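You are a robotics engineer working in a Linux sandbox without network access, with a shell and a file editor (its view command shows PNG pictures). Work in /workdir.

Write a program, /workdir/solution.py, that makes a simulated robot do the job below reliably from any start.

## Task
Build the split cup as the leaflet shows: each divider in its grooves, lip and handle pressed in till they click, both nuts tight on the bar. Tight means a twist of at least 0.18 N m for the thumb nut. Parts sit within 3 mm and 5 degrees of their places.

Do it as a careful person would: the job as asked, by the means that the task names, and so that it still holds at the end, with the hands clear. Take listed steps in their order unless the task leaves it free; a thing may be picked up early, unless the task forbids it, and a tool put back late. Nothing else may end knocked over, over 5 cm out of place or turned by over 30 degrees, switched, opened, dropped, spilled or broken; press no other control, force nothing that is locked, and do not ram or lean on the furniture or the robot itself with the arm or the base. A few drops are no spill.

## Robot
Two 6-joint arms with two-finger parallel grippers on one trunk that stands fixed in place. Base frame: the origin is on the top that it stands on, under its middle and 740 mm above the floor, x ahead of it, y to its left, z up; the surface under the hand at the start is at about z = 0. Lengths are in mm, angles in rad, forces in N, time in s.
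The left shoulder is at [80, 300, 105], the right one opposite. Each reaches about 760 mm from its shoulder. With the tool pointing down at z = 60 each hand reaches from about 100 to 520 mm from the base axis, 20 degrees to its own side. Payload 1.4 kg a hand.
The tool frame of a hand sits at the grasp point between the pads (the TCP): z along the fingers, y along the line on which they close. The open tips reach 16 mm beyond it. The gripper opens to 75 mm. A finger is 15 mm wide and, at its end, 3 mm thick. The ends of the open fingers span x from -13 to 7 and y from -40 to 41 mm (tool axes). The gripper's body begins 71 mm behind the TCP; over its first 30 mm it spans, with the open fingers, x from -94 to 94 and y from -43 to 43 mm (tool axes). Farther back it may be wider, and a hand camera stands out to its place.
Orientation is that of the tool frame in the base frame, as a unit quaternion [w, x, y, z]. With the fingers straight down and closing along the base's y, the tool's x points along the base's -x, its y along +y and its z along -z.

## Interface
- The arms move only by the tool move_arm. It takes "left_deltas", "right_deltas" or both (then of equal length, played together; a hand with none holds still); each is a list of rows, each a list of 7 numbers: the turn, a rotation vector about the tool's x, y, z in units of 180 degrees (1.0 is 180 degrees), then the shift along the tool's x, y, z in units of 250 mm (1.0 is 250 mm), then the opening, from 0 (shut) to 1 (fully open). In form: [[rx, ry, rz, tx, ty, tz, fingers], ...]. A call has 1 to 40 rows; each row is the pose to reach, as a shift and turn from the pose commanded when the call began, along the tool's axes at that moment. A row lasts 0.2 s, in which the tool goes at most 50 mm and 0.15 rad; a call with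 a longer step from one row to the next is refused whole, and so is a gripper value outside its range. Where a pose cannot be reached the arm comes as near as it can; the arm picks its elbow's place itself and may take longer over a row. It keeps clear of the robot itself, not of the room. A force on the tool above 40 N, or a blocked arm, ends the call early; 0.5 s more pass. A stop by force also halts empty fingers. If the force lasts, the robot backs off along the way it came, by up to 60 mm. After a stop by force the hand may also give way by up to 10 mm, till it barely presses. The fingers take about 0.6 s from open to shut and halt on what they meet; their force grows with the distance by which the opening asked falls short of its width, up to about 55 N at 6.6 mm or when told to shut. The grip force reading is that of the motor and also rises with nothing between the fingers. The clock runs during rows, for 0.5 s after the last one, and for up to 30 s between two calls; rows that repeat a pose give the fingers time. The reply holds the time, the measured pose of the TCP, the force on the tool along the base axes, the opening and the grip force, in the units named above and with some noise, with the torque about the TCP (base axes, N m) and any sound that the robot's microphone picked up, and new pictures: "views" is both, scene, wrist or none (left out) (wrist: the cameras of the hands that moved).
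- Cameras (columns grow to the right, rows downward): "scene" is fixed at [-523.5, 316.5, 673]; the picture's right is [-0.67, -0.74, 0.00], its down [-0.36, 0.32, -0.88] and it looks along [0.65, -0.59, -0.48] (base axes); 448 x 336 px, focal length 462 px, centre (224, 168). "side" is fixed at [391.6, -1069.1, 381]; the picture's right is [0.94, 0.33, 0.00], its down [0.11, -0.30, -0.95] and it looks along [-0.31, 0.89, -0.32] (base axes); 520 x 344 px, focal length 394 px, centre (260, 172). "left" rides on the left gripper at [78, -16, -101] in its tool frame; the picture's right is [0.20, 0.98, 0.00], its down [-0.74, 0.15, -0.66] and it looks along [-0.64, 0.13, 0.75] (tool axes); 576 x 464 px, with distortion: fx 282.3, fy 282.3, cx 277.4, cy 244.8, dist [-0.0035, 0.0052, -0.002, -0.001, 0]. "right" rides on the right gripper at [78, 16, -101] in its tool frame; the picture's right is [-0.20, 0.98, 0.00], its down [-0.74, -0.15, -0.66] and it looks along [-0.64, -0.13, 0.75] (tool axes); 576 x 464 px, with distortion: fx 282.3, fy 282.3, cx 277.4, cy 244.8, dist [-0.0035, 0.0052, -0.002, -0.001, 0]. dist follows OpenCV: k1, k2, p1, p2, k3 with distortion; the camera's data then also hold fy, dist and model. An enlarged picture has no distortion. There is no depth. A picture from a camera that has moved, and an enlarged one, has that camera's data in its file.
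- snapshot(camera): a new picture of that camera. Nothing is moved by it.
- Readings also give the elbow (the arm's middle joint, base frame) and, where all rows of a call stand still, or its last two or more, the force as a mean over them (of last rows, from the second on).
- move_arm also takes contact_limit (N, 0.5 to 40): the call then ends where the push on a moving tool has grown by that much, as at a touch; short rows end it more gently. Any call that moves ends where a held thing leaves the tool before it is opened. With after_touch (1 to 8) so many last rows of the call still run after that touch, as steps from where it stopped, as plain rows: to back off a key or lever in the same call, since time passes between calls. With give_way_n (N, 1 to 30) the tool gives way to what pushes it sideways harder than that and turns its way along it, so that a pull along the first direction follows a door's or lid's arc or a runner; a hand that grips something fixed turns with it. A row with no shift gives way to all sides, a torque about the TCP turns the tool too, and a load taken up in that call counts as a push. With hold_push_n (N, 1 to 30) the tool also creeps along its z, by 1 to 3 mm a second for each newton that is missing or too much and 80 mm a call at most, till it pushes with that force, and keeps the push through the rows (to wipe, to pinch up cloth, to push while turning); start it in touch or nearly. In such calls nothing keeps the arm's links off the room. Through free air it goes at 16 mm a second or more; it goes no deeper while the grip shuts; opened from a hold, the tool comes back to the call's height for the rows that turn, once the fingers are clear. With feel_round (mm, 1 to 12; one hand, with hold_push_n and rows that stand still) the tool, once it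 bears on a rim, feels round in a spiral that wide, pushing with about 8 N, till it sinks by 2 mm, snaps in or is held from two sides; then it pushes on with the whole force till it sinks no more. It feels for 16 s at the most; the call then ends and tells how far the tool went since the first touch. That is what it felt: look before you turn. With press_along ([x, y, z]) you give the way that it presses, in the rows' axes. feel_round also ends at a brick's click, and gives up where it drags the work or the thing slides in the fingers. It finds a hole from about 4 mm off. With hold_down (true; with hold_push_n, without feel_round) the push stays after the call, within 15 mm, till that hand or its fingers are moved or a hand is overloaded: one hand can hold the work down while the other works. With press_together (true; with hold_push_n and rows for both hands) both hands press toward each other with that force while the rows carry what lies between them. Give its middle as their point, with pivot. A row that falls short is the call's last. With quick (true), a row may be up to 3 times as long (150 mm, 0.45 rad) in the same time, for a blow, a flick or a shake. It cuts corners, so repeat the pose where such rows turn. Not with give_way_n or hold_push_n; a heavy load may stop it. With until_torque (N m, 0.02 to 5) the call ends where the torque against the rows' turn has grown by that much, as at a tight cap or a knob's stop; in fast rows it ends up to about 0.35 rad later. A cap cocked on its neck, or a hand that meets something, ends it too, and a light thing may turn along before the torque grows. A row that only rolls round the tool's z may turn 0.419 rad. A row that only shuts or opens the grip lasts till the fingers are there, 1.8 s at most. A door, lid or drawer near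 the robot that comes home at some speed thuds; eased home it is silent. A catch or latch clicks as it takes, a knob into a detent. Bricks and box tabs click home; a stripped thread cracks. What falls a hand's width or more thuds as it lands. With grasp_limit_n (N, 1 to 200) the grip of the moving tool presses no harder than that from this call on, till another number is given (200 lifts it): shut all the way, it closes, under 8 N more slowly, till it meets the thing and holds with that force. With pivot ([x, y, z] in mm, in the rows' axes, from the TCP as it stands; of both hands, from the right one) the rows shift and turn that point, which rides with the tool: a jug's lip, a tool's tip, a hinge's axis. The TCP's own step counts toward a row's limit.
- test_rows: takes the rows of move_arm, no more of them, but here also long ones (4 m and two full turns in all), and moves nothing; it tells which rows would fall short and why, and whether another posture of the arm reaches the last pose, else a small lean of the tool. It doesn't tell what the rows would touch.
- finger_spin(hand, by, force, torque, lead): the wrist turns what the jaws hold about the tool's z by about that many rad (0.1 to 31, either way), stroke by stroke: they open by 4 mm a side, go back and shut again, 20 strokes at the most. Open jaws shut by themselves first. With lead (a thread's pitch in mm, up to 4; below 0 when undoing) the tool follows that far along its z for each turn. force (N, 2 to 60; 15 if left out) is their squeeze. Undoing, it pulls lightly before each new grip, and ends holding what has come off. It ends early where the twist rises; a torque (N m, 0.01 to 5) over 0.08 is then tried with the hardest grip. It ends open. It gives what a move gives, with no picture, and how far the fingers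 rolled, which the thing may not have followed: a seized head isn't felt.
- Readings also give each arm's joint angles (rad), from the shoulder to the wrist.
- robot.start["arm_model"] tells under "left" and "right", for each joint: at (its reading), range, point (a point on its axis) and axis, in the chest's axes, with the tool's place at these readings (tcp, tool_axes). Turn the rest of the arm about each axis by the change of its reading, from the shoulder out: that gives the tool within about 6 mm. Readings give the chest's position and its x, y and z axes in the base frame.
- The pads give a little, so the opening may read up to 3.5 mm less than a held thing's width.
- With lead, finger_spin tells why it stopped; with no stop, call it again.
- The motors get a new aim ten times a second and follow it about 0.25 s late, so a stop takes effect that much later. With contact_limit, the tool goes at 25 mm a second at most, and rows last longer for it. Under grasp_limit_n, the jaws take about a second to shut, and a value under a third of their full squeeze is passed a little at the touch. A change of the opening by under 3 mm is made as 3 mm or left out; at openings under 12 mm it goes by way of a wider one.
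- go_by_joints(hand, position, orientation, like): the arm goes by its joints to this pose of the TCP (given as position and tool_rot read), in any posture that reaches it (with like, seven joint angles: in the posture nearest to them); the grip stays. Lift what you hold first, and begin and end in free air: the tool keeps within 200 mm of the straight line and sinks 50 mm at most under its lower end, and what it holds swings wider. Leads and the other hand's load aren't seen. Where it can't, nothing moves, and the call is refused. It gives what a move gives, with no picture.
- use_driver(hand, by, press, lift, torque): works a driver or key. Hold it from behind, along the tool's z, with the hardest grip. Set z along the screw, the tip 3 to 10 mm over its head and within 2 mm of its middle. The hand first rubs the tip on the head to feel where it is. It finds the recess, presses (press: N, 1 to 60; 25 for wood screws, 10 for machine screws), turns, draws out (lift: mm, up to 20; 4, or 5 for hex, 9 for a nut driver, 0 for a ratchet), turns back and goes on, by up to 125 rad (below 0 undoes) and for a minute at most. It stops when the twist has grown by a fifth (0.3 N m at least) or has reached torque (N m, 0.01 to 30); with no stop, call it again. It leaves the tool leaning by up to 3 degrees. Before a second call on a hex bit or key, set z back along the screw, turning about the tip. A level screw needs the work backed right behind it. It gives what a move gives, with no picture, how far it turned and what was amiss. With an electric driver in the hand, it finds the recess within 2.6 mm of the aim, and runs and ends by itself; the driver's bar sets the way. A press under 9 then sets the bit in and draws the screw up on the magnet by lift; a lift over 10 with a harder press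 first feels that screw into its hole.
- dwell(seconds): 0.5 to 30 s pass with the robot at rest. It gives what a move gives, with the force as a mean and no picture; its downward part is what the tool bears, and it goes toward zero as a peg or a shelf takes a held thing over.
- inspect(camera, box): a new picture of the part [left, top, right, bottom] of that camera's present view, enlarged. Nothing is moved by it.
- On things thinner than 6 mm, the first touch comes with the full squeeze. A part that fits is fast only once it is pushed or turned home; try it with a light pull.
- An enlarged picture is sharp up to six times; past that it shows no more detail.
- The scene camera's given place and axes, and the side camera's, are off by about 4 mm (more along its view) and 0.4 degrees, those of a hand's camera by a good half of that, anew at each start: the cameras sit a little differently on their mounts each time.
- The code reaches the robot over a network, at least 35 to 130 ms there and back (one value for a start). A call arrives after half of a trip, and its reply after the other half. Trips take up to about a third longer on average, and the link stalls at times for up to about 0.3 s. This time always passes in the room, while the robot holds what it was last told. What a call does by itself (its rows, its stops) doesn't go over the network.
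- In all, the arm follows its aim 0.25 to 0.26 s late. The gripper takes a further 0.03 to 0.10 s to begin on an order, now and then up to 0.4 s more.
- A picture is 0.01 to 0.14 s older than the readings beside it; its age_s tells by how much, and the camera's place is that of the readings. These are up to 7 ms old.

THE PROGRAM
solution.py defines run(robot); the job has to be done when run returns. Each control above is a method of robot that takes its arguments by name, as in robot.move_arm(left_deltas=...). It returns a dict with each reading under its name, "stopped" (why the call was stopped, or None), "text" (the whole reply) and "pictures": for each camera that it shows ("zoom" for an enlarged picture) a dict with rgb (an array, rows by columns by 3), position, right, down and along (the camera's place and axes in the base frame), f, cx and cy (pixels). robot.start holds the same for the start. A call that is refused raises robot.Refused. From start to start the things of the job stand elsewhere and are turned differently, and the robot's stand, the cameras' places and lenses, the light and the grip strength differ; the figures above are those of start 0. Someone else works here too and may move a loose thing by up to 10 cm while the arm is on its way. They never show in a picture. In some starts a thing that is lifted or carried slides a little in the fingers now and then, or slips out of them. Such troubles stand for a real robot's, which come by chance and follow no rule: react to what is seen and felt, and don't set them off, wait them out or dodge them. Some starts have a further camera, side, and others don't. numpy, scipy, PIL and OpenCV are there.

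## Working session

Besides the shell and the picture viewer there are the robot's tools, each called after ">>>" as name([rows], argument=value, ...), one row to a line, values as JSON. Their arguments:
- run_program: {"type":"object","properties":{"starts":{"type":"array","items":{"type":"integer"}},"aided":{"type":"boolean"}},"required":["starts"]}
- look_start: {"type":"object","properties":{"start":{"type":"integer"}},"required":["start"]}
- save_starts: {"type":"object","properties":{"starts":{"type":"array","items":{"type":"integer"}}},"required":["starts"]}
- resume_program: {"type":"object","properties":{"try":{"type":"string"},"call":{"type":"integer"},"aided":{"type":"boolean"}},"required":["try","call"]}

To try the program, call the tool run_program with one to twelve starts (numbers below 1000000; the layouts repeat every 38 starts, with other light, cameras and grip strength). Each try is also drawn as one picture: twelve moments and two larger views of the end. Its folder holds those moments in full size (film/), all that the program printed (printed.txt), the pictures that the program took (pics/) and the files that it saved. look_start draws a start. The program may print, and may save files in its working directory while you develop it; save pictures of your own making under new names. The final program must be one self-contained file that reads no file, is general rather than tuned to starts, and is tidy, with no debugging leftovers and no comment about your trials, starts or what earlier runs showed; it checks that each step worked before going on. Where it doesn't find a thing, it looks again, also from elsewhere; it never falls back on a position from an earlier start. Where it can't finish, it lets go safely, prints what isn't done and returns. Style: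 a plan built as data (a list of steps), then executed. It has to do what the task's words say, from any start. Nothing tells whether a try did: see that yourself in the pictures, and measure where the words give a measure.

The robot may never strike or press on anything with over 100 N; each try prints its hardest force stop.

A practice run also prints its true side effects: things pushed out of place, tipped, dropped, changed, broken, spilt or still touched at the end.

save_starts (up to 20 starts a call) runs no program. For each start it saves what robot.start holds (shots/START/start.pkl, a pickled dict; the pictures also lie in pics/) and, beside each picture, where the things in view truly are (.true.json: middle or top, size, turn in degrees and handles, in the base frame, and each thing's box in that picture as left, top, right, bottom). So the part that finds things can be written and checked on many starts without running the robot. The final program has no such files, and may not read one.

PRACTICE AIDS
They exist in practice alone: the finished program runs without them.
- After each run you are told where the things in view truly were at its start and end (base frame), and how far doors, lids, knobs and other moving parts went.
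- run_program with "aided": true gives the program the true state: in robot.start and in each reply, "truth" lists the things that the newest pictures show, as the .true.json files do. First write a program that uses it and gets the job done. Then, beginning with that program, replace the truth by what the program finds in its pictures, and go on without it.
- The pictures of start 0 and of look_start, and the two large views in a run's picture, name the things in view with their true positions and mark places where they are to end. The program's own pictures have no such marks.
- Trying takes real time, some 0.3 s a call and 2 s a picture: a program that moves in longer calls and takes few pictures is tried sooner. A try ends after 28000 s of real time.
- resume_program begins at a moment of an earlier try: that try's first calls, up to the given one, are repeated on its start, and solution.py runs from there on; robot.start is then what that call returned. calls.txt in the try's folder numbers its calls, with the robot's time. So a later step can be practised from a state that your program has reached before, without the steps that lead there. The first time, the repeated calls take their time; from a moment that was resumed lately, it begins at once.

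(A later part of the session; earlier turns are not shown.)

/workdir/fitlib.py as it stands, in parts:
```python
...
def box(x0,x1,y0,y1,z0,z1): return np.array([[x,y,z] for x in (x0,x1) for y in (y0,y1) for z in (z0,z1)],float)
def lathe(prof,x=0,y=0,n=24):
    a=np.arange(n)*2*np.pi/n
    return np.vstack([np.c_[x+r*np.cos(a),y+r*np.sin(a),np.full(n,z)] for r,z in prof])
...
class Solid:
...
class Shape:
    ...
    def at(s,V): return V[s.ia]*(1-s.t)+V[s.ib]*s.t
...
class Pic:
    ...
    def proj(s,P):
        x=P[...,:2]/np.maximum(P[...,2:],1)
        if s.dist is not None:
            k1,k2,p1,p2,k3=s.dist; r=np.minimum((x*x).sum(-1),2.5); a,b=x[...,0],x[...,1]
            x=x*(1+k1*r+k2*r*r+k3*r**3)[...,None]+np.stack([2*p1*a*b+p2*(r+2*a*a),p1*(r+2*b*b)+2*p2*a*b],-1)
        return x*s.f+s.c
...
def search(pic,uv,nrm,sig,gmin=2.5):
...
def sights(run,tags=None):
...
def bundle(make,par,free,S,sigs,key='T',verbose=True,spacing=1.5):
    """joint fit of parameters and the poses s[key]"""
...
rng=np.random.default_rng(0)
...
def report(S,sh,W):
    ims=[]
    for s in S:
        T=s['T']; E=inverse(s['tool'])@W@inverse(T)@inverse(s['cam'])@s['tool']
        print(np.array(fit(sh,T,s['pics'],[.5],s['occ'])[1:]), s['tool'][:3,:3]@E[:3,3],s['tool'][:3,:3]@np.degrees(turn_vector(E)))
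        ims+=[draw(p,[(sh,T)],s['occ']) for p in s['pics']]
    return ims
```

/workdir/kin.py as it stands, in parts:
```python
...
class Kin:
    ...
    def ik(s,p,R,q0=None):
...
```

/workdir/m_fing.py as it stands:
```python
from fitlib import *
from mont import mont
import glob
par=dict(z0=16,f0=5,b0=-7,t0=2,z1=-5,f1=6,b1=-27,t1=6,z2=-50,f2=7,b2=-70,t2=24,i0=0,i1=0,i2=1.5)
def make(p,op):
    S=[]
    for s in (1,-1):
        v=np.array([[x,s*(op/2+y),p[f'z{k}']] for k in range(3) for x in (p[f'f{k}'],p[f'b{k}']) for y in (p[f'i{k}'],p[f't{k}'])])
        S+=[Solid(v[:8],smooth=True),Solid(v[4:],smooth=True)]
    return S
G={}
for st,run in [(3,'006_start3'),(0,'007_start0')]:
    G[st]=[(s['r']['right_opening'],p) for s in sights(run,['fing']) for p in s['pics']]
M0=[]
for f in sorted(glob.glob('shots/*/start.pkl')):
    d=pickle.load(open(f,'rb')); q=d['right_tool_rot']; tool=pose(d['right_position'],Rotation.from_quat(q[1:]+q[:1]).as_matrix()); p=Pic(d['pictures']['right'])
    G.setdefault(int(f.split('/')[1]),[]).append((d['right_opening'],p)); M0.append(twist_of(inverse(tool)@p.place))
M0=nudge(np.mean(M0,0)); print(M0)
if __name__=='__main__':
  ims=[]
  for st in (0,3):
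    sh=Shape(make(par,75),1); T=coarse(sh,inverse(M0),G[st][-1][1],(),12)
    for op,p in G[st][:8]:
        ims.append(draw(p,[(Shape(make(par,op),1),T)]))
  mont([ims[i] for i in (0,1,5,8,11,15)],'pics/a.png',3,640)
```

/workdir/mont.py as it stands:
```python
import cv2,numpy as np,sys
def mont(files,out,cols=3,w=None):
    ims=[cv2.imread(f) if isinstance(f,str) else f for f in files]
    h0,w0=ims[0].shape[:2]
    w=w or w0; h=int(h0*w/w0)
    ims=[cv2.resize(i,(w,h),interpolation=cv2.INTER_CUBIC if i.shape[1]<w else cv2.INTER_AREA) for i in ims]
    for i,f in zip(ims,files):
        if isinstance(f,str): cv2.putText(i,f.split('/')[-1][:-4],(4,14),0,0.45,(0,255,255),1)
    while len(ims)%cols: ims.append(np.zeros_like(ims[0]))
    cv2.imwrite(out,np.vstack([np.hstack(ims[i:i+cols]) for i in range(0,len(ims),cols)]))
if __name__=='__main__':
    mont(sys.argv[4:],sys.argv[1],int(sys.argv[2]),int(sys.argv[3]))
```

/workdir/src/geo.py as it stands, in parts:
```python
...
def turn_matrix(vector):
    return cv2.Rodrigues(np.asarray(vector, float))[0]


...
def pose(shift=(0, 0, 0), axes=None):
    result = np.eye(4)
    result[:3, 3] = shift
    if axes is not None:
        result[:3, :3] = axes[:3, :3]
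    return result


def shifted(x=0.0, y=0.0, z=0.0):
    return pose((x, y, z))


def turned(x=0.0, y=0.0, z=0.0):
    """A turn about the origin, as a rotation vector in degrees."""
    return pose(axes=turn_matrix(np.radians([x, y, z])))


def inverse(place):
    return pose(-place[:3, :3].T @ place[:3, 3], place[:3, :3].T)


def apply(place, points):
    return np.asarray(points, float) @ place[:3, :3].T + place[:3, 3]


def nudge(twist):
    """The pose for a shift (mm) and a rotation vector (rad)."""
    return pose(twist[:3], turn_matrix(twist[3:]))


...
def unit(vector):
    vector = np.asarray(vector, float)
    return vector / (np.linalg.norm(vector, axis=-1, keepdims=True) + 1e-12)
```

```bash
cd /workdir && cat > m_fing3.py <<'EOF'
from m_fing import G,M0
from fitlib import *
from mont import mont
# outline of one finger: outer far, knee, tip outer, tip inner, back corner, back 2, back far
P0=np.array([[4,20,-36],[3.5,7.8,-8],[3,2.6,16],[3,1.6,17.8],[3,0,17.5],[-9,0,15],[-28,0,-5],[-55,1,-36]],float)
free=[(0,1),(0,0),(1,0),(1,1),(1,2),(2,1),(2,0),(3,2),(3,0),(4,0),(4,2),(5,0),(5,2),(6,0),(7,0),(7,1)]
def wires(P,op):
    pts=[];d=[]
    for s in (1,-1):
        Q=P*[1,s,1]+[0,s*op/2,0]
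        for k,(a,b) in enumerate(zip(Q[:-1],Q[1:])):
            if k>=4 and (op<12 or (s==1 and op<45)): continue
            n=[14,14,2,4,8,10,10][k]
            for t in (np.arange(n)+.5)/n: pts.append(a+(b-a)*t); d.append(unit(b-a)*s)
    return np.array(pts),np.array(d)
def meas(P,op,pic,T,sig):
    p,d=wires(P,op); X=apply(T,p); uv=pic.proj(X); t=unit(pic.proj(X+.1*d@T[:3,:3].T)-uv); n=np.c_[-t[:,1],t[:,0]]
    e,g=search(pic,uv,n,max(1.2,sig*pic.f[0]/130)); ok=(g>0)&(uv>4).all(1)&(uv<[pic.w-5,pic.h-5]).all(1)
    return ok,(uv+e[:,None]*n)[ok],n[ok]
def Tof(x): return inverse(pose(x[:3])@M0@turned(*x[3:]))
keys=sorted(G); X={}
P=P0.copy()
def one(st,x0,sigs):
    x=x0
    for sig in sigs:
        M=[(op,pic,*meas(P,op,pic,Tof(x),sig)) for op,pic in G[st]]
        W=[wires(P,op)[0][ok] for op,pic,ok,uv,n in M]
        f=lambda x:np.concatenate([((uv-pic.proj(apply(Tof(x),w)))*n).sum(1)*130/pic.f[0] for w,(op,pic,ok,uv,n) in zip(W,M)]+[x*[.05,.05,.05,1,1,1]])
        r=least_squares(f,x,loss='cauchy',f_scale=max(.2,sig*.4)); x=r.x
    return (np.abs(r.fun)<.3).mean(),x
for st in keys: X[st]=np.zeros(6)
X[0][:3]=[3.4,-.9,-1]; X[3][:3]=[-2,.8,.5]
def joint(ks,sigs):
    global P
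    for sig in sigs:
        M={st:[(op,pic,*meas(P,op,pic,Tof(X[st]),sig)) for op,pic in G[st]] for st in ks}
        def un(v):
            Q=P.copy()
            for (i,j),a in zip(free,v): Q[i,j]+=a
            return Q
        def f(v):
            Q=un(v); out=[v[:len(free)]*.02]; c={}
            for st,x in zip(ks,v[len(free):].reshape(-1,6)):
                for op,pic,ok,uv,n in M[st]:
                    if op not in c: c[op]=wires(Q,op)[0]
                    out.append(((uv-pic.proj(apply(Tof(x),c[op][ok])))*n).sum(1)*130/pic.f[0])
                out.append(x*[.05,.05,.05,1,1,1])
            return np.concatenate(out)
        r=least_squares(f,np.r_[np.zeros(len(free)),np.concatenate([X[s] for s in ks])],loss='cauchy',f_scale=max(.15,sig*.4),max_nfev=15)
        P=un(r.x)
        for st,x in zip(ks,r.x[len(free):].reshape(-1,6)): X[st]=x
    print(np.median(np.abs(r.fun)),P)
joint([0,3],[1.5,1,.7,.5,.3])
for rep in range(2):
  for st in keys:
    q,X[st]=max([one(st,x0,[2,1,.5]) for x0 in [X[st]]+[np.r_[rng.normal(size=3)*2,0,0,0] for _ in range(2)]],key=lambda a:a[0])
    if rep: print(st,round(q,2),X[st])
  m=np.median([X[s][:3] for s in keys],0); print('mean',np.mean([X[s] for s in keys],0),m,np.std([X[s] for s in keys],0)); m[1]=0
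  P-=m
  for st in keys: X[st][:3]-=m
print(P)
ims=[]
for st,i in [(0,1),(0,5),(3,1),(3,3),(7,0),(21,0)]:
    op,pic=G[st][i]; im=cv2.resize(pic.rgb[:,:,::-1],None,fx=2,fy=2)
    for uv in pic.proj(apply(Tof(X[st]),wires(P,op)[0])): cv2.circle(im,tuple(((uv+.5)*2).astype(int).tolist()),2,(255,0,255),-1)
    ims.append(im)
mont(ims,'pics/a.png',3,640)
EOF
time python m_fing3.py
```

```text
[[ -0.2   -0.74  -0.64  76.47]
 [  0.98  -0.15  -0.13  15.91]
 [  0.    -0.66   0.75 -99.84]
 [  0.     0.     0.     1.  ]]
0.06178936433930561 [[  2.88  17.99 -36.  ]
 [  2.65   7.54 -10.72]
 [  2.34   2.84  16.  ]
 [  3.37   1.6   15.17]
 [  2.06   0.    16.27]
 [ -8.92   0.    16.35]
 [-25.98   0.    -5.  ]
 [-56.32   2.68 -36.  ]]
mean [-0.55 -0.31  0.43 -0.21  0.17  0.04] [-0.61  0.05 -0.2 ] [2.7  2.93 2.48 0.51 1.16 0.18]
0 0.85 [ 2.94 -0.9  -1.6  -0.01 -0.02  0.09]
1 1.0 [ 3.69  1.71 -3.2  -0.16  0.05  0.1 ]
2 0.98 [-0.51  1.42  2.74 -0.17 -0.3  -0.09]
3 0.85 [-1.24  0.63 -0.49 -0.31  0.13  0.03]
4 1.0 [-1.44  2.49  0.8  -0.1  -0.03 -0.15]
5 0.71 [ 10.48 -11.43   1.18  -4.26   5.74   1.6 ]
6 1.0 [-1.55  0.71  2.85  0.    0.03  0.24]
7 0.97 [-3.19 -0.92  3.5  -0.16 -0.01  0.25]
8 0.98 [ 1.31  0.95 -0.31 -0.19  0.04  0.13]
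9 0.99 [ 4.3  -1.73 -5.38 -0.16  0.07  0.12]
10 1.0 [ 1.55 -1.09 -0.33 -0.16 -0.09 -0.01]
11 0.95 [-1.21  1.32  1.18 -0.24 -0.05 -0.32]
12 0.94 [ 1.45  0.38  0.39 -0.17 -0.12  0.05]
13 0.98 [ 0.   -1.99  1.26  0.06  0.02  0.08]
15 1.0 [-1.25 -1.14 -0.   -0.19 -0.03  0.01]
16 0.98 [-0.33 -0.14  1.67  0.17 -0.05  0.17]
17 1.0 [-2.    1.07  4.81 -0.07 -0.03  0.28]
18 1.0 [-2.99 -1.57  3.04 -0.12 -0.02 -0.02]
19 0.98 [-1.65 -1.35 -0.1  -0.23  0.04  0.12]
20 1.0 [ 0.52 -1.09 -0.7  -0.09  0.1   0.08]
21 0.97 [ 1.99  1.22 -0.58 -0.39 -0.2  -0.13]
22 1.0 [ 0.68  1.21 -0.21  0.01  0.02  0.12]
23 1.0 [ 0.6  -0.97  1.31 -0.08 -0.04 -0.08]
24 0.99 [-5.19 -1.79  6.7   0.12  0.21  0.21]
25 0.98 [ 0.6   2.02 -0.03 -0.16 -0.09 -0.02]
26 0.99 [ 0.17  0.04 -1.79 -0.1  -0.15 -0.21]
27 0.98 [ 0.51 -1.77 -1.49  0.01 -0.08  0.16]
28 0.98 [-1.55  0.62 -2.41 -0.05 -0.07 -0.15]
29 0.98 [-3.28 -1.41  6.48 -0.13 -0.04 -0.05]
30 0.99 [-2.33  0.52  3.31 -0.36  0.03 -0.03]
31 1.0 [ 0.65  2.38 -0.51 -0.08 -0.07  0.17]
32 1.0 [-0.64  1.67 -0.94  0.02  0.17  0.15]
33 1.0 [ 2.12 -1.1   0.48 -0.22  0.2  -0.27]
34 0.99 [ 4.37 -0.34 -2.06 -0.24 -0.04 -0.08]
35 0.98 [ 2.34  2.94 -0.58 -0.21 -0.15 -0.14]
36 0.96 [-2.05  1.53  1.7  -0.19 -0.11 -0.17]
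37 0.99 [-4.15 -1.21  3.68 -0.35 -0.03  0.03]
mean [ 0.1  -0.19  0.66 -0.24  0.14  0.06] [ 0.    0.04 -0.  ] [2.82 2.33 2.48 0.68 0.94 0.3 ]
[[  3.49  17.99 -35.8 ]
 [  3.26   7.54 -10.51]
 [  2.95   2.84  16.2 ]
 [  3.99   1.6   15.38]
 [  2.68   0.    16.48]
 [ -8.3    0.    16.55]
 [-25.37   0.    -4.8 ]
 [-55.71   2.68 -35.8 ]]
real	0m15.451s
user	0m19.983s
sys	0m0.140s
```

View /workdir/pics/a.png

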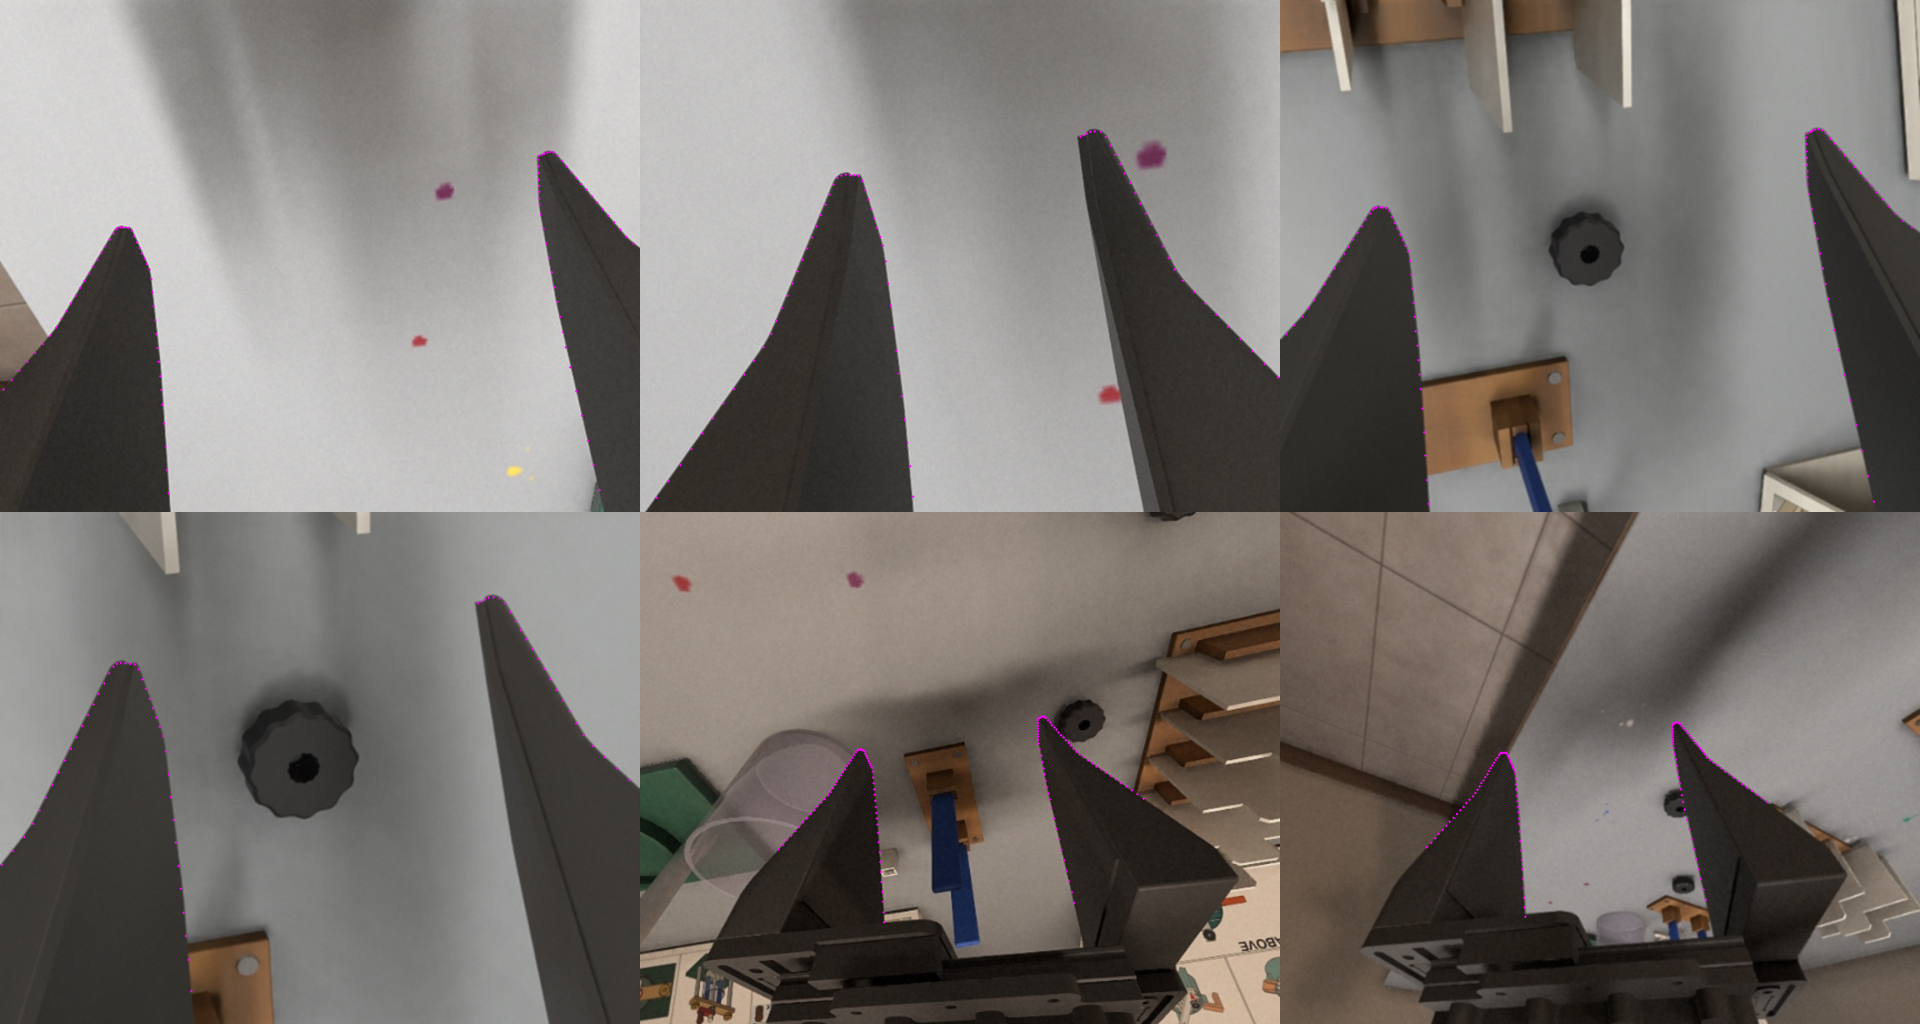

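```bash
cd /workdir && cat > t.py <<'EOF'
from fitlib import *
from mont import mont
g=lambda p:cv2.LUT(p.rgb[:,:,::-1],(255*(np.arange(256)/255)**.7).astype(np.uint8))
N=sights('007_start0',['nut']); B=sights('007_start0',['bar'])
mont([g(N[0]['pics'][0]),g(N[0]['pics'][1]),g(N[2]['pics'][1])]+[g(p) for s in (B[0],B[2]) for p in s['pics']],'pics/a.png',3,576)
EOF
python t.py; cat runs/007_start0/printed.txt | cut -c1-250 | head -30
```

```text
M t 1.0 cmd [ 158.  -536.3  158.8] err [0.6 1.3 1.1] rot [-0.23 -0.11  0.12] F [-1.6, 2.2, -3.3] T [-0.07, -0.07, 0.02] o 74.9 0.1 q [-1.016, 0.024, 0.0, 1.665, 1.457, 1.588, -1.009] None
J t 2.0 cmd [ 150. -470.  150.] err [ 0.8 -0.6 -0.1] rot [-0.23  0.34  0.44] F [2.6, -5.1, 3.4] T [0.06, -0.05, 0.13] o 74.9 0.1 q [-1.021, -0.134, 0.0, 1.852, 1.426, 1.578, -0.243] None
M t 4.0 cmd [ 130. -520.  150.] err [-0.8  0.9 -0.9] rot [0.23 0.23 0.11] F [1.6, 0.0, -2.0] T [0.07, 0.13, -0.09] o 74.9 0.0 q [-1.093, -0.091, 0.0, 1.817, 1.421, 1.573, -1.094] None
M t 5.8 cmd [ 130. -520.  150.] err [-0.2 -2.2  0.2] rot [-0.36  0.05 -0.42] F [0.2, -0.9, 0.7] T [-0.02, -0.03, -0.04] o 74.9 0.0 q [-1.075, -0.14, 0.0, 1.855, 1.421, 1.574, -1.417] None
M t 8.4 cmd [ 130. -520.  150.] err [ 0.3  1.3 -0.2] rot [0.25 0.06 0.63] F [0.7, 0.9, -1.6] T [0.05, 0.01, 0.04] o 74.9 0.1 q [-1.134, -0.035, 0.0, 1.763, 1.419, 1.571, -0.709] None
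M t 11.0 cmd [ 130. -520.  150.] err [0.1 0.8 0.4] rot [0.16 0.03 0.36] F [0.1, 3.1, -1.5] T [0.01, 0.01, 0.03] o 74.9 0.0 q [-1.255, 0.014, 0.0, 1.712, 1.419, 1.571, -0.04] None
M t 13.1 cmd [ 130. -520.  150.] err [0.2 0.6 0.2] rot [0.23 0.12 0.2 ] F [-1.2, 2.1, -1.2] T [0.02, 0.04, 0.02] o 0.0 42.9 q [-1.255, 0.016, 0.0, 1.71, 1.419, 1.571, -0.037] None
M t 15.8 cmd [ 130. -520.  150.] err [ 0.2 -0.6 -0.1] rot [ 0.06 -0.1   0.25] F [0.7, -1.8, -0.1] T [-0.01, 0.03, 0.05] o 30.0 0.1 q [-1.375, -0.021, 0.0, 1.747, 1.417, 1.571, 0.627] None
M t 18.4 cmd [ 130. -520.  150.] err [ 1.6 -0.9 -0.5] rot [-0.34 -0.06  0.39] F [1.0, -1.6, 0.8] T [-0.04, 0.0, 0.05] o 74.9 0.0 q [-1.443, -0.131, 0.0, 1.852, 1.415, 1.571, 1.342] None
M t 21.6 cmd [ 130. -520.  150.] err [-1.2  0.3 -0.5] rot [ 0.24 -0.08 -0.32] F [0.0, 0.8, 0.2] T [0.06, 0.01, 0.0] o 74.9 0.1 q [-1.318, 0.007, 0.0, 1.723, 1.415, 1.567, 0.258] None
M t 23.2 cmd [ 130. -520.  150.] err [-0.3  0.3 -0.7] rot [ 0.24 -0.08 -0.16] F [-0.7, 0.4, -0.4] T [-0.01, 0.0, -0.02] o 49.9 0.1 q [-1.314, 0.009, 0.0, 1.721, 1.415, 1.567, 0.258] None
M t 24.9 cmd [ 130. -520.  150.] err [-0.4  0.3 -0.6] rot [ 0.24 -0.08 -0.16] F [-1.3, 0.5, -0.3] T [0.0, -0.01, 0.02] o 25.0 0.1 q [-1.314, 0.009, 0.0, 1.721, 1.415, 1.567, 0.258] None
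M t 26.6 cmd [ 130. -520.  150.] err [-0.4  0.3 -0.6] rot [ 0.24 -0.08 -0.16] F [-0.3, 0.6, -0.9] T [0.0, 0.0, 0.01] o 0.0 42.6 q [-1.314, 0.009, 0.0, 1.721, 1.415, 1.567, 0.258] None
M t 27.8 cmd [ 130. -520.   70.] err [-0.4 -2.4  3.3] rot [-0.32 -0.16 -0.16] F [-0.2, -1.1, 2.2] T [0.09, 0.0, -0.02] o 52.6 0.0 q [-1.318, 0.03, 0.0, 2.002, 1.105, 1.569, 0.255] None
M t 28.7 cmd [ 130. -520.   45.] err [-0.1 -2.4  3.3] rot [-0.24 -0.24 -0.  ] F [-1.6, -1.8, 3.7] T [0.13, 0.05, 0.06] o 52.6 0.1 q [-1.316, 0.058, 0.0, 2.075, 1.004, 1.569, 0.255] None
M t 30.6 cmd [ 130. -520.   45.] err [ 0.3 -1.  -0.6] rot [0.1  0.05 0.16] F [0.2, 0.3, -0.4] T [-0.05, -0.04, 0.05] o 52.6 0.0 q [-1.407, 0.005, 0.0, 2.147, 0.993, 1.571, 0.859] None
M t 32.0 cmd [ 130. -520.  150.] err [ 1.8  0.5 -1. ] rot [ 0.15 -0.06  0.05] F [-0.3, 4.7, -3.9] T [-0.05, 0.0, 0.01] o 52.6 0.1 q [-1.4, -0.052, 0.0, 1.782, 1.414, 1.569, 0.869] None
M t 36.2 cmd [ 210. -320.  150.] err [-0.8  1.  -0.1] rot [ 0.34 -0.11  0.  ] F [-3.9, 0.8, -2.6] T [0.01, 0.04, -0.09] o 52.6 0.1 q [-0.101, -0.293, 0.0, 1.976, 1.459, 1.566, -0.103] None
M t 38.6 cmd [220. -70. 150.] err [-0.2  1.4  2.1] rot [0.57 0.69 0.  ] F [-5.0, -7.3, -4.4] T [0.03, 0.1, 0.05] o 74.5 0.0 q [0.84, 0.143, 0.0, 1.567, 1.433, 1.555, 0.84] None
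M t 39.5 cmd [220. -52. 120.] err [-0.7  2.4  2.7] rot [0.92 0.46 0.  ] F [1.5, 1.9, 4.4] T [-0.04, 0.17, -0.03] o 74.5 0.0 q [0.881, 0.185, 0.0, 1.634, 1.316, 1.555, 0.881] None
M t 41.7 cmd [220. -52. 120.] err [ 0.1 -0.6  0.9] rot [ 0.26 -0.02 -0.59] F [-1.9, -4.3, -2.8] T [-0.04, -0.07, 0.06] o 74.5 0.0 q [0.967, 0.246, 0.0, 1.564, 1.328, 1.567, 0.19] None
M t 43.8 cmd [220. -52. 120.] err [ 0.8 -0.7 -1.3] rot [-0.08  0.24 -0.49] F [-4.3, -3.7, -3.2] T [0.02, -0.04, -0.11] o 74.5 0.0 q [1.065, 0.236, 0.0, 1.587, 1.323, 1.567, -0.497] None
```

View /workdir/pics/a.png

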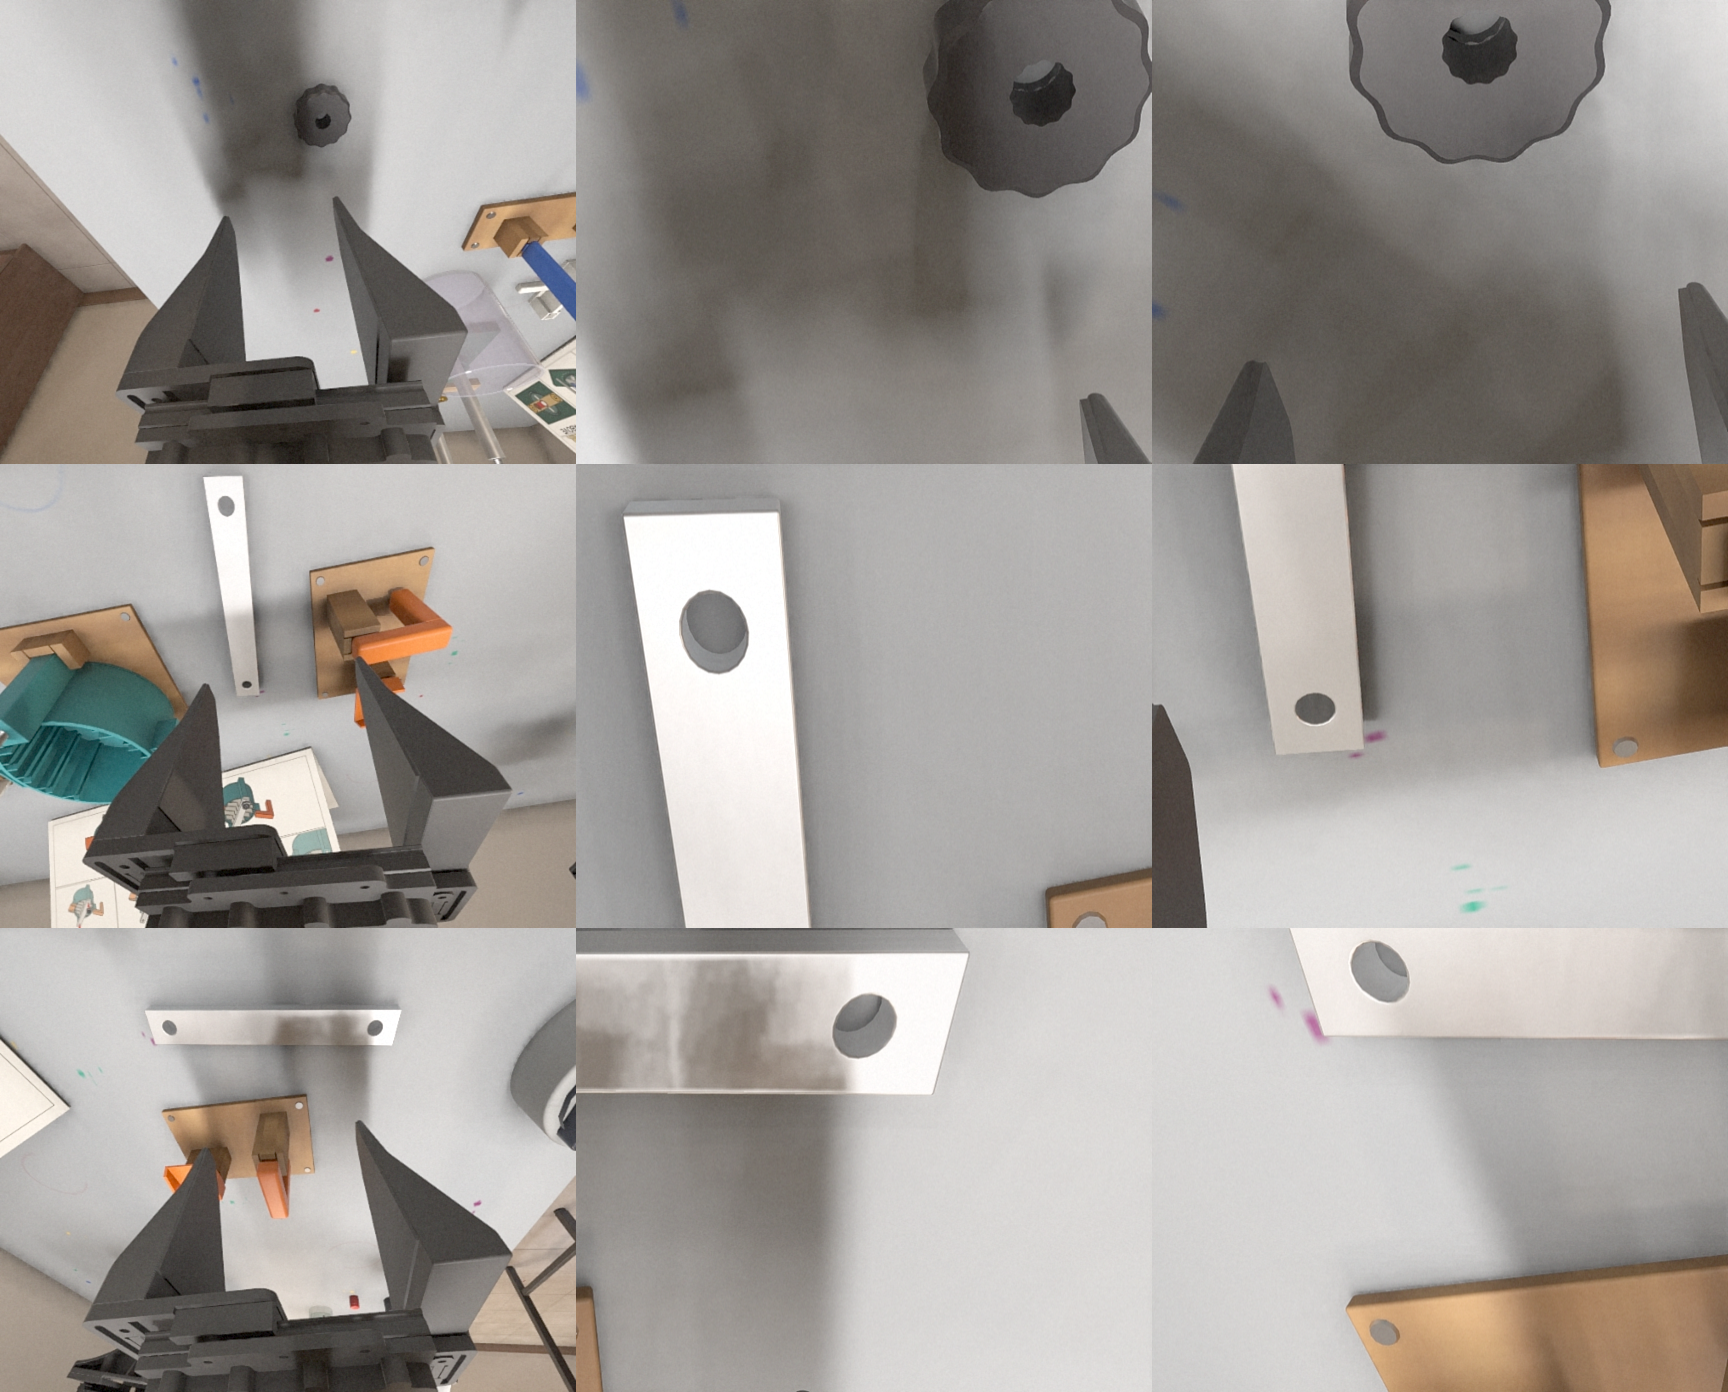

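```bash
cd /workdir && cat > t.py <<'EOF'
from fitlib import *
from kin import Kin
np.set_printoptions(precision=1,linewidth=220)
for run,st in [('007_start0',0),('006_start3',3)]:
  k=Kin(pickle.load(open(f'shots/{st}/start.pkl','rb'))); idx=[0,1,3,4,5,6]
  def frames(q):
    R=np.eye(3);t=np.zeros(3);out=[]
    for i in idx:
        a=unit(k.ax[i]); out.append((R@k.pt[i]+t,R@a))
        Ri=turn_matrix(a*(q[i]-k.at[i])); t=R@(k.pt[i]-Ri@k.pt[i])+t; R=R@Ri
    return out,R@k.tcp+t
  L=pickle.load(open(f'runs/{run}/log.pkl','rb')); qp=None; A=[]
  for e in L:
    if e[0]!='move': continue
    r=e[4]; q=np.array(r['right_joint angles']); qq=np.clip(q,k.rng[:,0]+1e-4,k.rng[:,1]-1e-4); qc,_=k.ik(e[2],e[3],qq)
    t=r['right_tool_rot']; qm,_=k.ik(np.array(r['right_position']),Rotation.from_quat(t[1:]+t[:1]).as_matrix(),qq)
    F,tcp=frames(q); J=np.array([np.r_[np.cross(a,tcp-p)/1000,a] for p,a in F]); tau=J@np.r_[r['right_wrist_force'],r['right_torque']]
    if qp is not None: print(e[1],np.round((qc-qp)[idx]*1000).astype(int),(qm-qc)[idx]*1000,np.round(tau*100).astype(int)); A.append(np.r_[(qm-qc)[idx],tau])
    qp=qc
  A=np.array(A); print([np.polyfit(A[:,j],A[:,6+j],1).round(2) for j in range(6)])
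print(k.pt,k.ax,k.tcp,k.at,k.rng)
EOF
python t.py
```

```text
J [  -9 -168  190  -32  -17  769] [ 8.1  2.8 -1.8 -1.4  7.2  0.4] [  11  -31 -192 -120    4  -21]
M [ -64   49  -43   -6    0 -849] [ 0.1 -0.2  4.4  1.1  1.7 -1.9] [ 26  57  42 -10 -23   9]
M [  20  -55   48    7    0 -329] [-2.7  3.6 -3.3 -5.3  3.8  4.5] [ -6 -14 -40 -24   6   0]
M [ -66  111 -101  -10    0  719] [ 4.  -1.3  2.5  3.1 -0.8 -6.9] [ 26  36  51  12 -23   1]
M [-117   46  -45    0    0  668] [ 2.  -0.2 -0.9  3.9 -0.4 -4.3] [ 27  20  96  65 -17   2]
M [0 0 0 0 0 0] [ 2.4  2.1 -2.1  4.4  0.8 -1.1] [-10  18  80  55  11  -4]
M [-119  -38   37    0    0  666] [-0.3  3.4 -2.6 -0.  -1.9 -4.6] [  8  10 -40 -46  -2   1]
M [ -74 -106   98    9    0  712] [ 6.3 -0.4  2.1 -7.8 -0.3 -0.6] [ 16 -13 -61 -45 -16   3]
M [  138   137  -128    -9     0 -1084] [-6.3  0.7  2.   1.  -2.4 -0.7] [ 6 -2 19 26 -4  0]
M [0 0 0 0 0 0] [-2.7  1.6  1.9  0.2 -2.4  0.1] [-15   5  20  11  10  -1]
M [0 0 0 0 0 0] [-3.1  1.6  1.6  0.6 -2.4 -0.2] [-23   2  24  18  18  -8]
M [0 0 0 0 0 0] [-3.1  1.6  1.6  0.6 -2.4 -0.2] [-1 16 33 12  3 -2]
M [   0   23  296 -319    0    0] [ -4.9  -0.5 -14.    8.2  -1.3  -2. ] [-14 -41 -66  -7   3   1]
M [   0   27   75 -102    0    0] [ -4.4  -0.5 -14.    9.4  -3.   -4.4] [ -42  -73 -102   -3   31  -13]
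M [-96 -60  62  -2   0 602] [ 1.2  6.9 -4.2 -0.8  0.5 -1.6] [12  4 11  0 -6 -5]
M [   0  -51 -374  424    0    0] [ 6.4  1.3  3.3 -2.1 -1.4  5.5] [ 28  56 185  96   6 -15]
M [1305 -235  193   42    0 -964] [-0.6 -4.7  3.3 -0.  -6.2 -0.6] [ -4  20 140  88  -8  13]
M [ 948  426 -393  -34    0  948] [ -4.9   4.6 -11.5   7.4 -15.6  -4.9] [  4  77 290 202  25 -37]
M [  37   48   63 -111    0   37] [ -2.   -1.4  -7.5   1.7 -16.4  -2. ] [ -10 -103 -144  -33  -27   12]
M [  88   66  -82   15    0 -698] [-3.7 -5.7  3.  -1.2 -2.3  6.6] [-16  69 169  99  25 -14]
M [  99  -21   26   -5    0 -686] [-5.6  2.9  1.8 -1.4 -3.   2.9] [ 36  77 194 111 -37  30]
[array([21.5,  0. ]), array([8.9, 0.1]), array([59.2,  0.4]), array([46.5,  0.2]), array([-0.2, -0. ]), array([ 2., -0.])]
J [ 845 -231  231   13   -6  841] [ -0.8  -0.5  -2.2 -17.   -3.7  -0.8] [ -7  -1 -67 -57  15  -8]
Q [ 427   58  -66  -19   42 1906] [-6.2 -2.5  6.4  2.  -8.1 -5.4] [-11  25  51  25  15  -9]
Q [ 380   41  -28  -52  334 -527] [-4.8  0.1  3.8  6.6 -5.5  5.5] [ 11 -25 -57 -18 -17   8]
Q [-676  180  -80   52 -647 -410] [ 4.1 -6.7  5.9 -5.1  6.6 11.3] [ 91  43 158  79  -7  -5]
Q [ 497 -193   75 -157  359 -550] [-5.2  6.6 -5.3  6.9 -9.9  3.5] [ -8  -7 -80 -62   0   5]
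Q [ 306 -508  468 -284  321  246] [-1.2  7.  -5.6  7.4 -0.3  0.9] [  73  -47 -173  -85  -37   19]
Q [ -409   265  -249   149  -571 -1098] [ 3.2 -1.9  7.8 -9.6  5.3  6.9] [ 78  93 274 143 -58  36]
Q [ 225  343 -304  291  134 -588] [-1.3 -5.1  4.3 -6.4 -5.7  9.5] [-42   6  85  63  10  11]
Q [-473 -166  182  -45 -439 -463] [2.4 3.7 0.2 0.8 5.5 2.9] [ -7 -54 -94 -16  -7   4]
Q [ 645  694 -704   46  218 2869] [-3.2 -0.  -2.1  2.9 -4.6 -5.4] [ 37  57 136  95  17 -25]
Q [ 303  -24  -52  -43  417 -298] [-0.9 -1.2  6.3 -1.2 -1.5  5.8] [ 26  39  58  33 -20   2]
Q [  15 -292  430 -392 -100 -748] [-1.5  7.6 -4.9  4.8  4.9  5.6] [  61 -101 -315 -225  -24   28]
Q [  143   344  -487   435    13 -1076] [ -2.2 -12.   14.3  -8.3   1.    0.7] [-89 104 187 128   0  27]
Q [-294 -366  527 -434 -400  218] [ 2.9  5.7 -2.5  7.   3.  -6.4] [  14 -100 -283 -197  -11  -14]
Q [  69  269 -403  434   27 -890] [-3.3 -3.5  4.4 -2.3 -3.3  3.7] [-17  82 174 128   4  27]
Q [-1117  -561   632   -79   756  2803] [ 2.4  3.2 -2.7  2.9 -5.6 -7. ] [ 22 -16 -74 -43  -6   3]
Q [-465  170 -211   79 -448 -388] [  3.5  -7.5  11.7 -11.5   4.5   9.4] [10 10 69 47  6 -1]
Q [ 251 -384  367 -299  139 -622] [ -3.9   7.8 -11.7  11.2  -3.3   5.3] [ -27  -32 -109  -61   15    1]
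Q [  350   350  -225   299   117 -1430] [-5.2 -2.8  5.  -3.9 -2.1  5.6] [-55  60 247 121 -53  46]
Q [-475 -143   26 -140 -368  556] [ 1.3  4.5 -1.4  3.6  3.7 -2. ] [-12  15  61  33  13 -10]
Q [ -249    25    -1   138  -286 -1040] [  3.1  -5.3   4.5 -10.4   8.    6.7] [  3 -37 -74 -34  -4  -2]
Q [-389  -46  194    2  -29 3714] [ 4.9 -0.8  1.5 -3.3  1.8 -1.7] [ -86  -29 -177  -96   -2   16]
M [   16  -124   -19    15   411 -1533] [ -47.1  162.3  -31.1   39.2 -287.5 1072. ] [ 8 26 49  7  8  2]
M [ -46  -30  180 -151    0  -46] [  40.2  138.4  -22.5   47.8 -289.2 1158.1] [ -82  -43 -201  -94   -1   16]
M [   0   19  186 -205    0    0] [ 104.9  106.5  -30.9   53.5 -305.4 1228.7] [-105 -107 -269  -62  -23   11]
M [   0   34   99 -132    0    0] [ 103.5   61.6 -116.4  199.3 -302.2 1233.6] [ 34  22  79  53 -13  -9]
M [   0  -45 -409  454    0    0] [ -14.6  118.   -34.3   66.4 -292.5 1119.7] [35  6 76 46 -3 -8]
M [1048   -4    3    1    0 -523] [-667.6  603.3 -652.    70.1 -327.   669.7] [ 42  96 268 161  41 -22]
M [0 0 0 0 0 0] [-667.1  603.1 -656.3   70.2 -327.5  671. ] [ 7 38 74 36 17 -6]
M [0 0 0 0 0 0] [-666.5  603.3 -656.2   69.7 -327.5  671.6] [ 17 -17  32  41  -4  -2]
M [0 0 0 0 0 0] [-666.1  603.2 -656.6   69.9 -325.5  672.1] [-20  -8  -4   1   7  -2]
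M [0 0 0 0 0 0] [-666.3  601.5 -654.1   67.8 -327.6  669.3] [-30 -21  -8  11   9  -1]
M [ 912  466 -439  -27    0  912] [-1559.1   156.1  -249.    102.   -326.   -227. ] [ 71  78 263 170  50 -42]
M [  23   26   88 -114    0   23] [-1530.3   136.4  -247.9   103.1  -326.   -195.3] [-18 -31  13  44   6 -12]
M [  187    34   -42     8     0 -1383] [-1553.8    86.4  -252.    104.8  -325.9  -198.6] [ -47  -33 -146 -115   10   -5]
[array([-0.1, -0. ]), array([0.2, 0. ]), array([-1.2, -0.1]), array([2.3, 0. ]), array([-0.5, -0.1]), array([-0.,  0.])]
[[  60.  -300.    64.1]
 [  70.3 -317.1  105. ]
 [  70.3 -317.1  105. ]
 [  73.6 -322.6  369. ]
 [ 203.7 -538.8  365.1]
 [ 224.5 -573.4  291.6]
 [ 204.2 -540.   255.8]] [[ 0.   0.   1. ]
 [ 0.9  0.5  0. ]
 [ 0.   0.   0. ]
 [ 0.9  0.5  0. ]
 [ 0.9  0.5  0. ]
 [-0.5  0.9 -0. ]
 [ 0.  -0.  -1. ]] [ 160.3 -541.7  124.7] [-1.   0.   0.   1.8  1.3  1.6 -1. ] [[-2.6  3. ]
 [-1.5  2.1]
 [ 0.   0. ]
 [ 0.   3.1]
 [-1.5  1.5]
 [ 0.   3.1]
 [-2.1  2.1]]
```

```bash
cd /workdir && cat > t.py <<'EOF'
from fitlib import *
from mont import mont
N=sights('007_start0',['nut']); B=sights('007_start0',['bar'])
# bar: pose from corners, then hole geometry
par=dict(hx=69,hr=4.8)
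def make(p):
    S=[Solid(box(-83,83,-11,11,0,12))]
    for s in (1,-1): S.append(Solid(lathe([(p['hr']-.01,12.001),(p['hr'],12.002)],x=s*p['hx'],n=16)[15:],hides=False))
    return S
sh=Shape(make(par),1)
for s,c in zip((B[0],B[2]),([(203,14),(243,13),(259,230),(236,232)],[(401,82),(392,117),(157,116),(146,83)])):
    pic=s['pics'][0]; X=np.array([[-83,-11,12],[-83,11,12],[83,11,12],[83,-11,12]]); T0=inverse(s['cam'])@shifted(220,-52)
    r=least_squares(lambda x:np.r_[(pic.proj(apply(T0@nudge(x),X))-c).ravel(),x[3:]*10],np.zeros(6)); s['T']=T0@nudge(r.x); print(r.x,r.fun)
sh=bundle(make,par,list(par),[B[0],B[2]],[1.5,1,.7,.5,.3,.3],spacing=1)
ims=report([B[0],B[2]],sh,shifted(220,-52)@turned(z=-8))
# nut: rectify
out=[]
for s in N:
    for pic in s['pics'][1:]:
        C=pose(s['tool'][:3,3])@turned(0,0,0)@pose(-s['tool'][:3,3])@s['cam']
        out.append(cv2.resize(cv2.LUT(pic.rgb[:232,180:468,::-1] if len(out) else pic.rgb[:232,288:,::-1],np.clip(np.arange(256)*2.2,0,255).astype(np.uint8)),(1152,922),interpolation=cv2.INTER_CUBIC))
mont([ims[1],ims[2],ims[4]]+out,'pics/a.png',3,640)
EOF
python t.py
```

```text
[  2.57 -27.73  -1.57  -0.06   0.09  -0.19] [ 0.24 -0.16 -0.34  0.1  -0.19  0.37  0.37 -0.26 -0.59  0.93 -1.92]
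[ -2.23 -28.57  -1.53  -0.08   0.08  -0.19] [ 0.14 -0.34 -0.26  0.27  0.    0.52  0.11 -0.38 -0.8   0.76 -1.92]
med 0.089 {'hx': 69.28, 'hr': 4.9}
[0.92 0.05] [-13.32  18.89   4.17] [ 4.01 -4.41  2.73]
[0.76 0.2 ] [-12.02  20.15   1.23] [ 4.41 -5.8   2.85]
```

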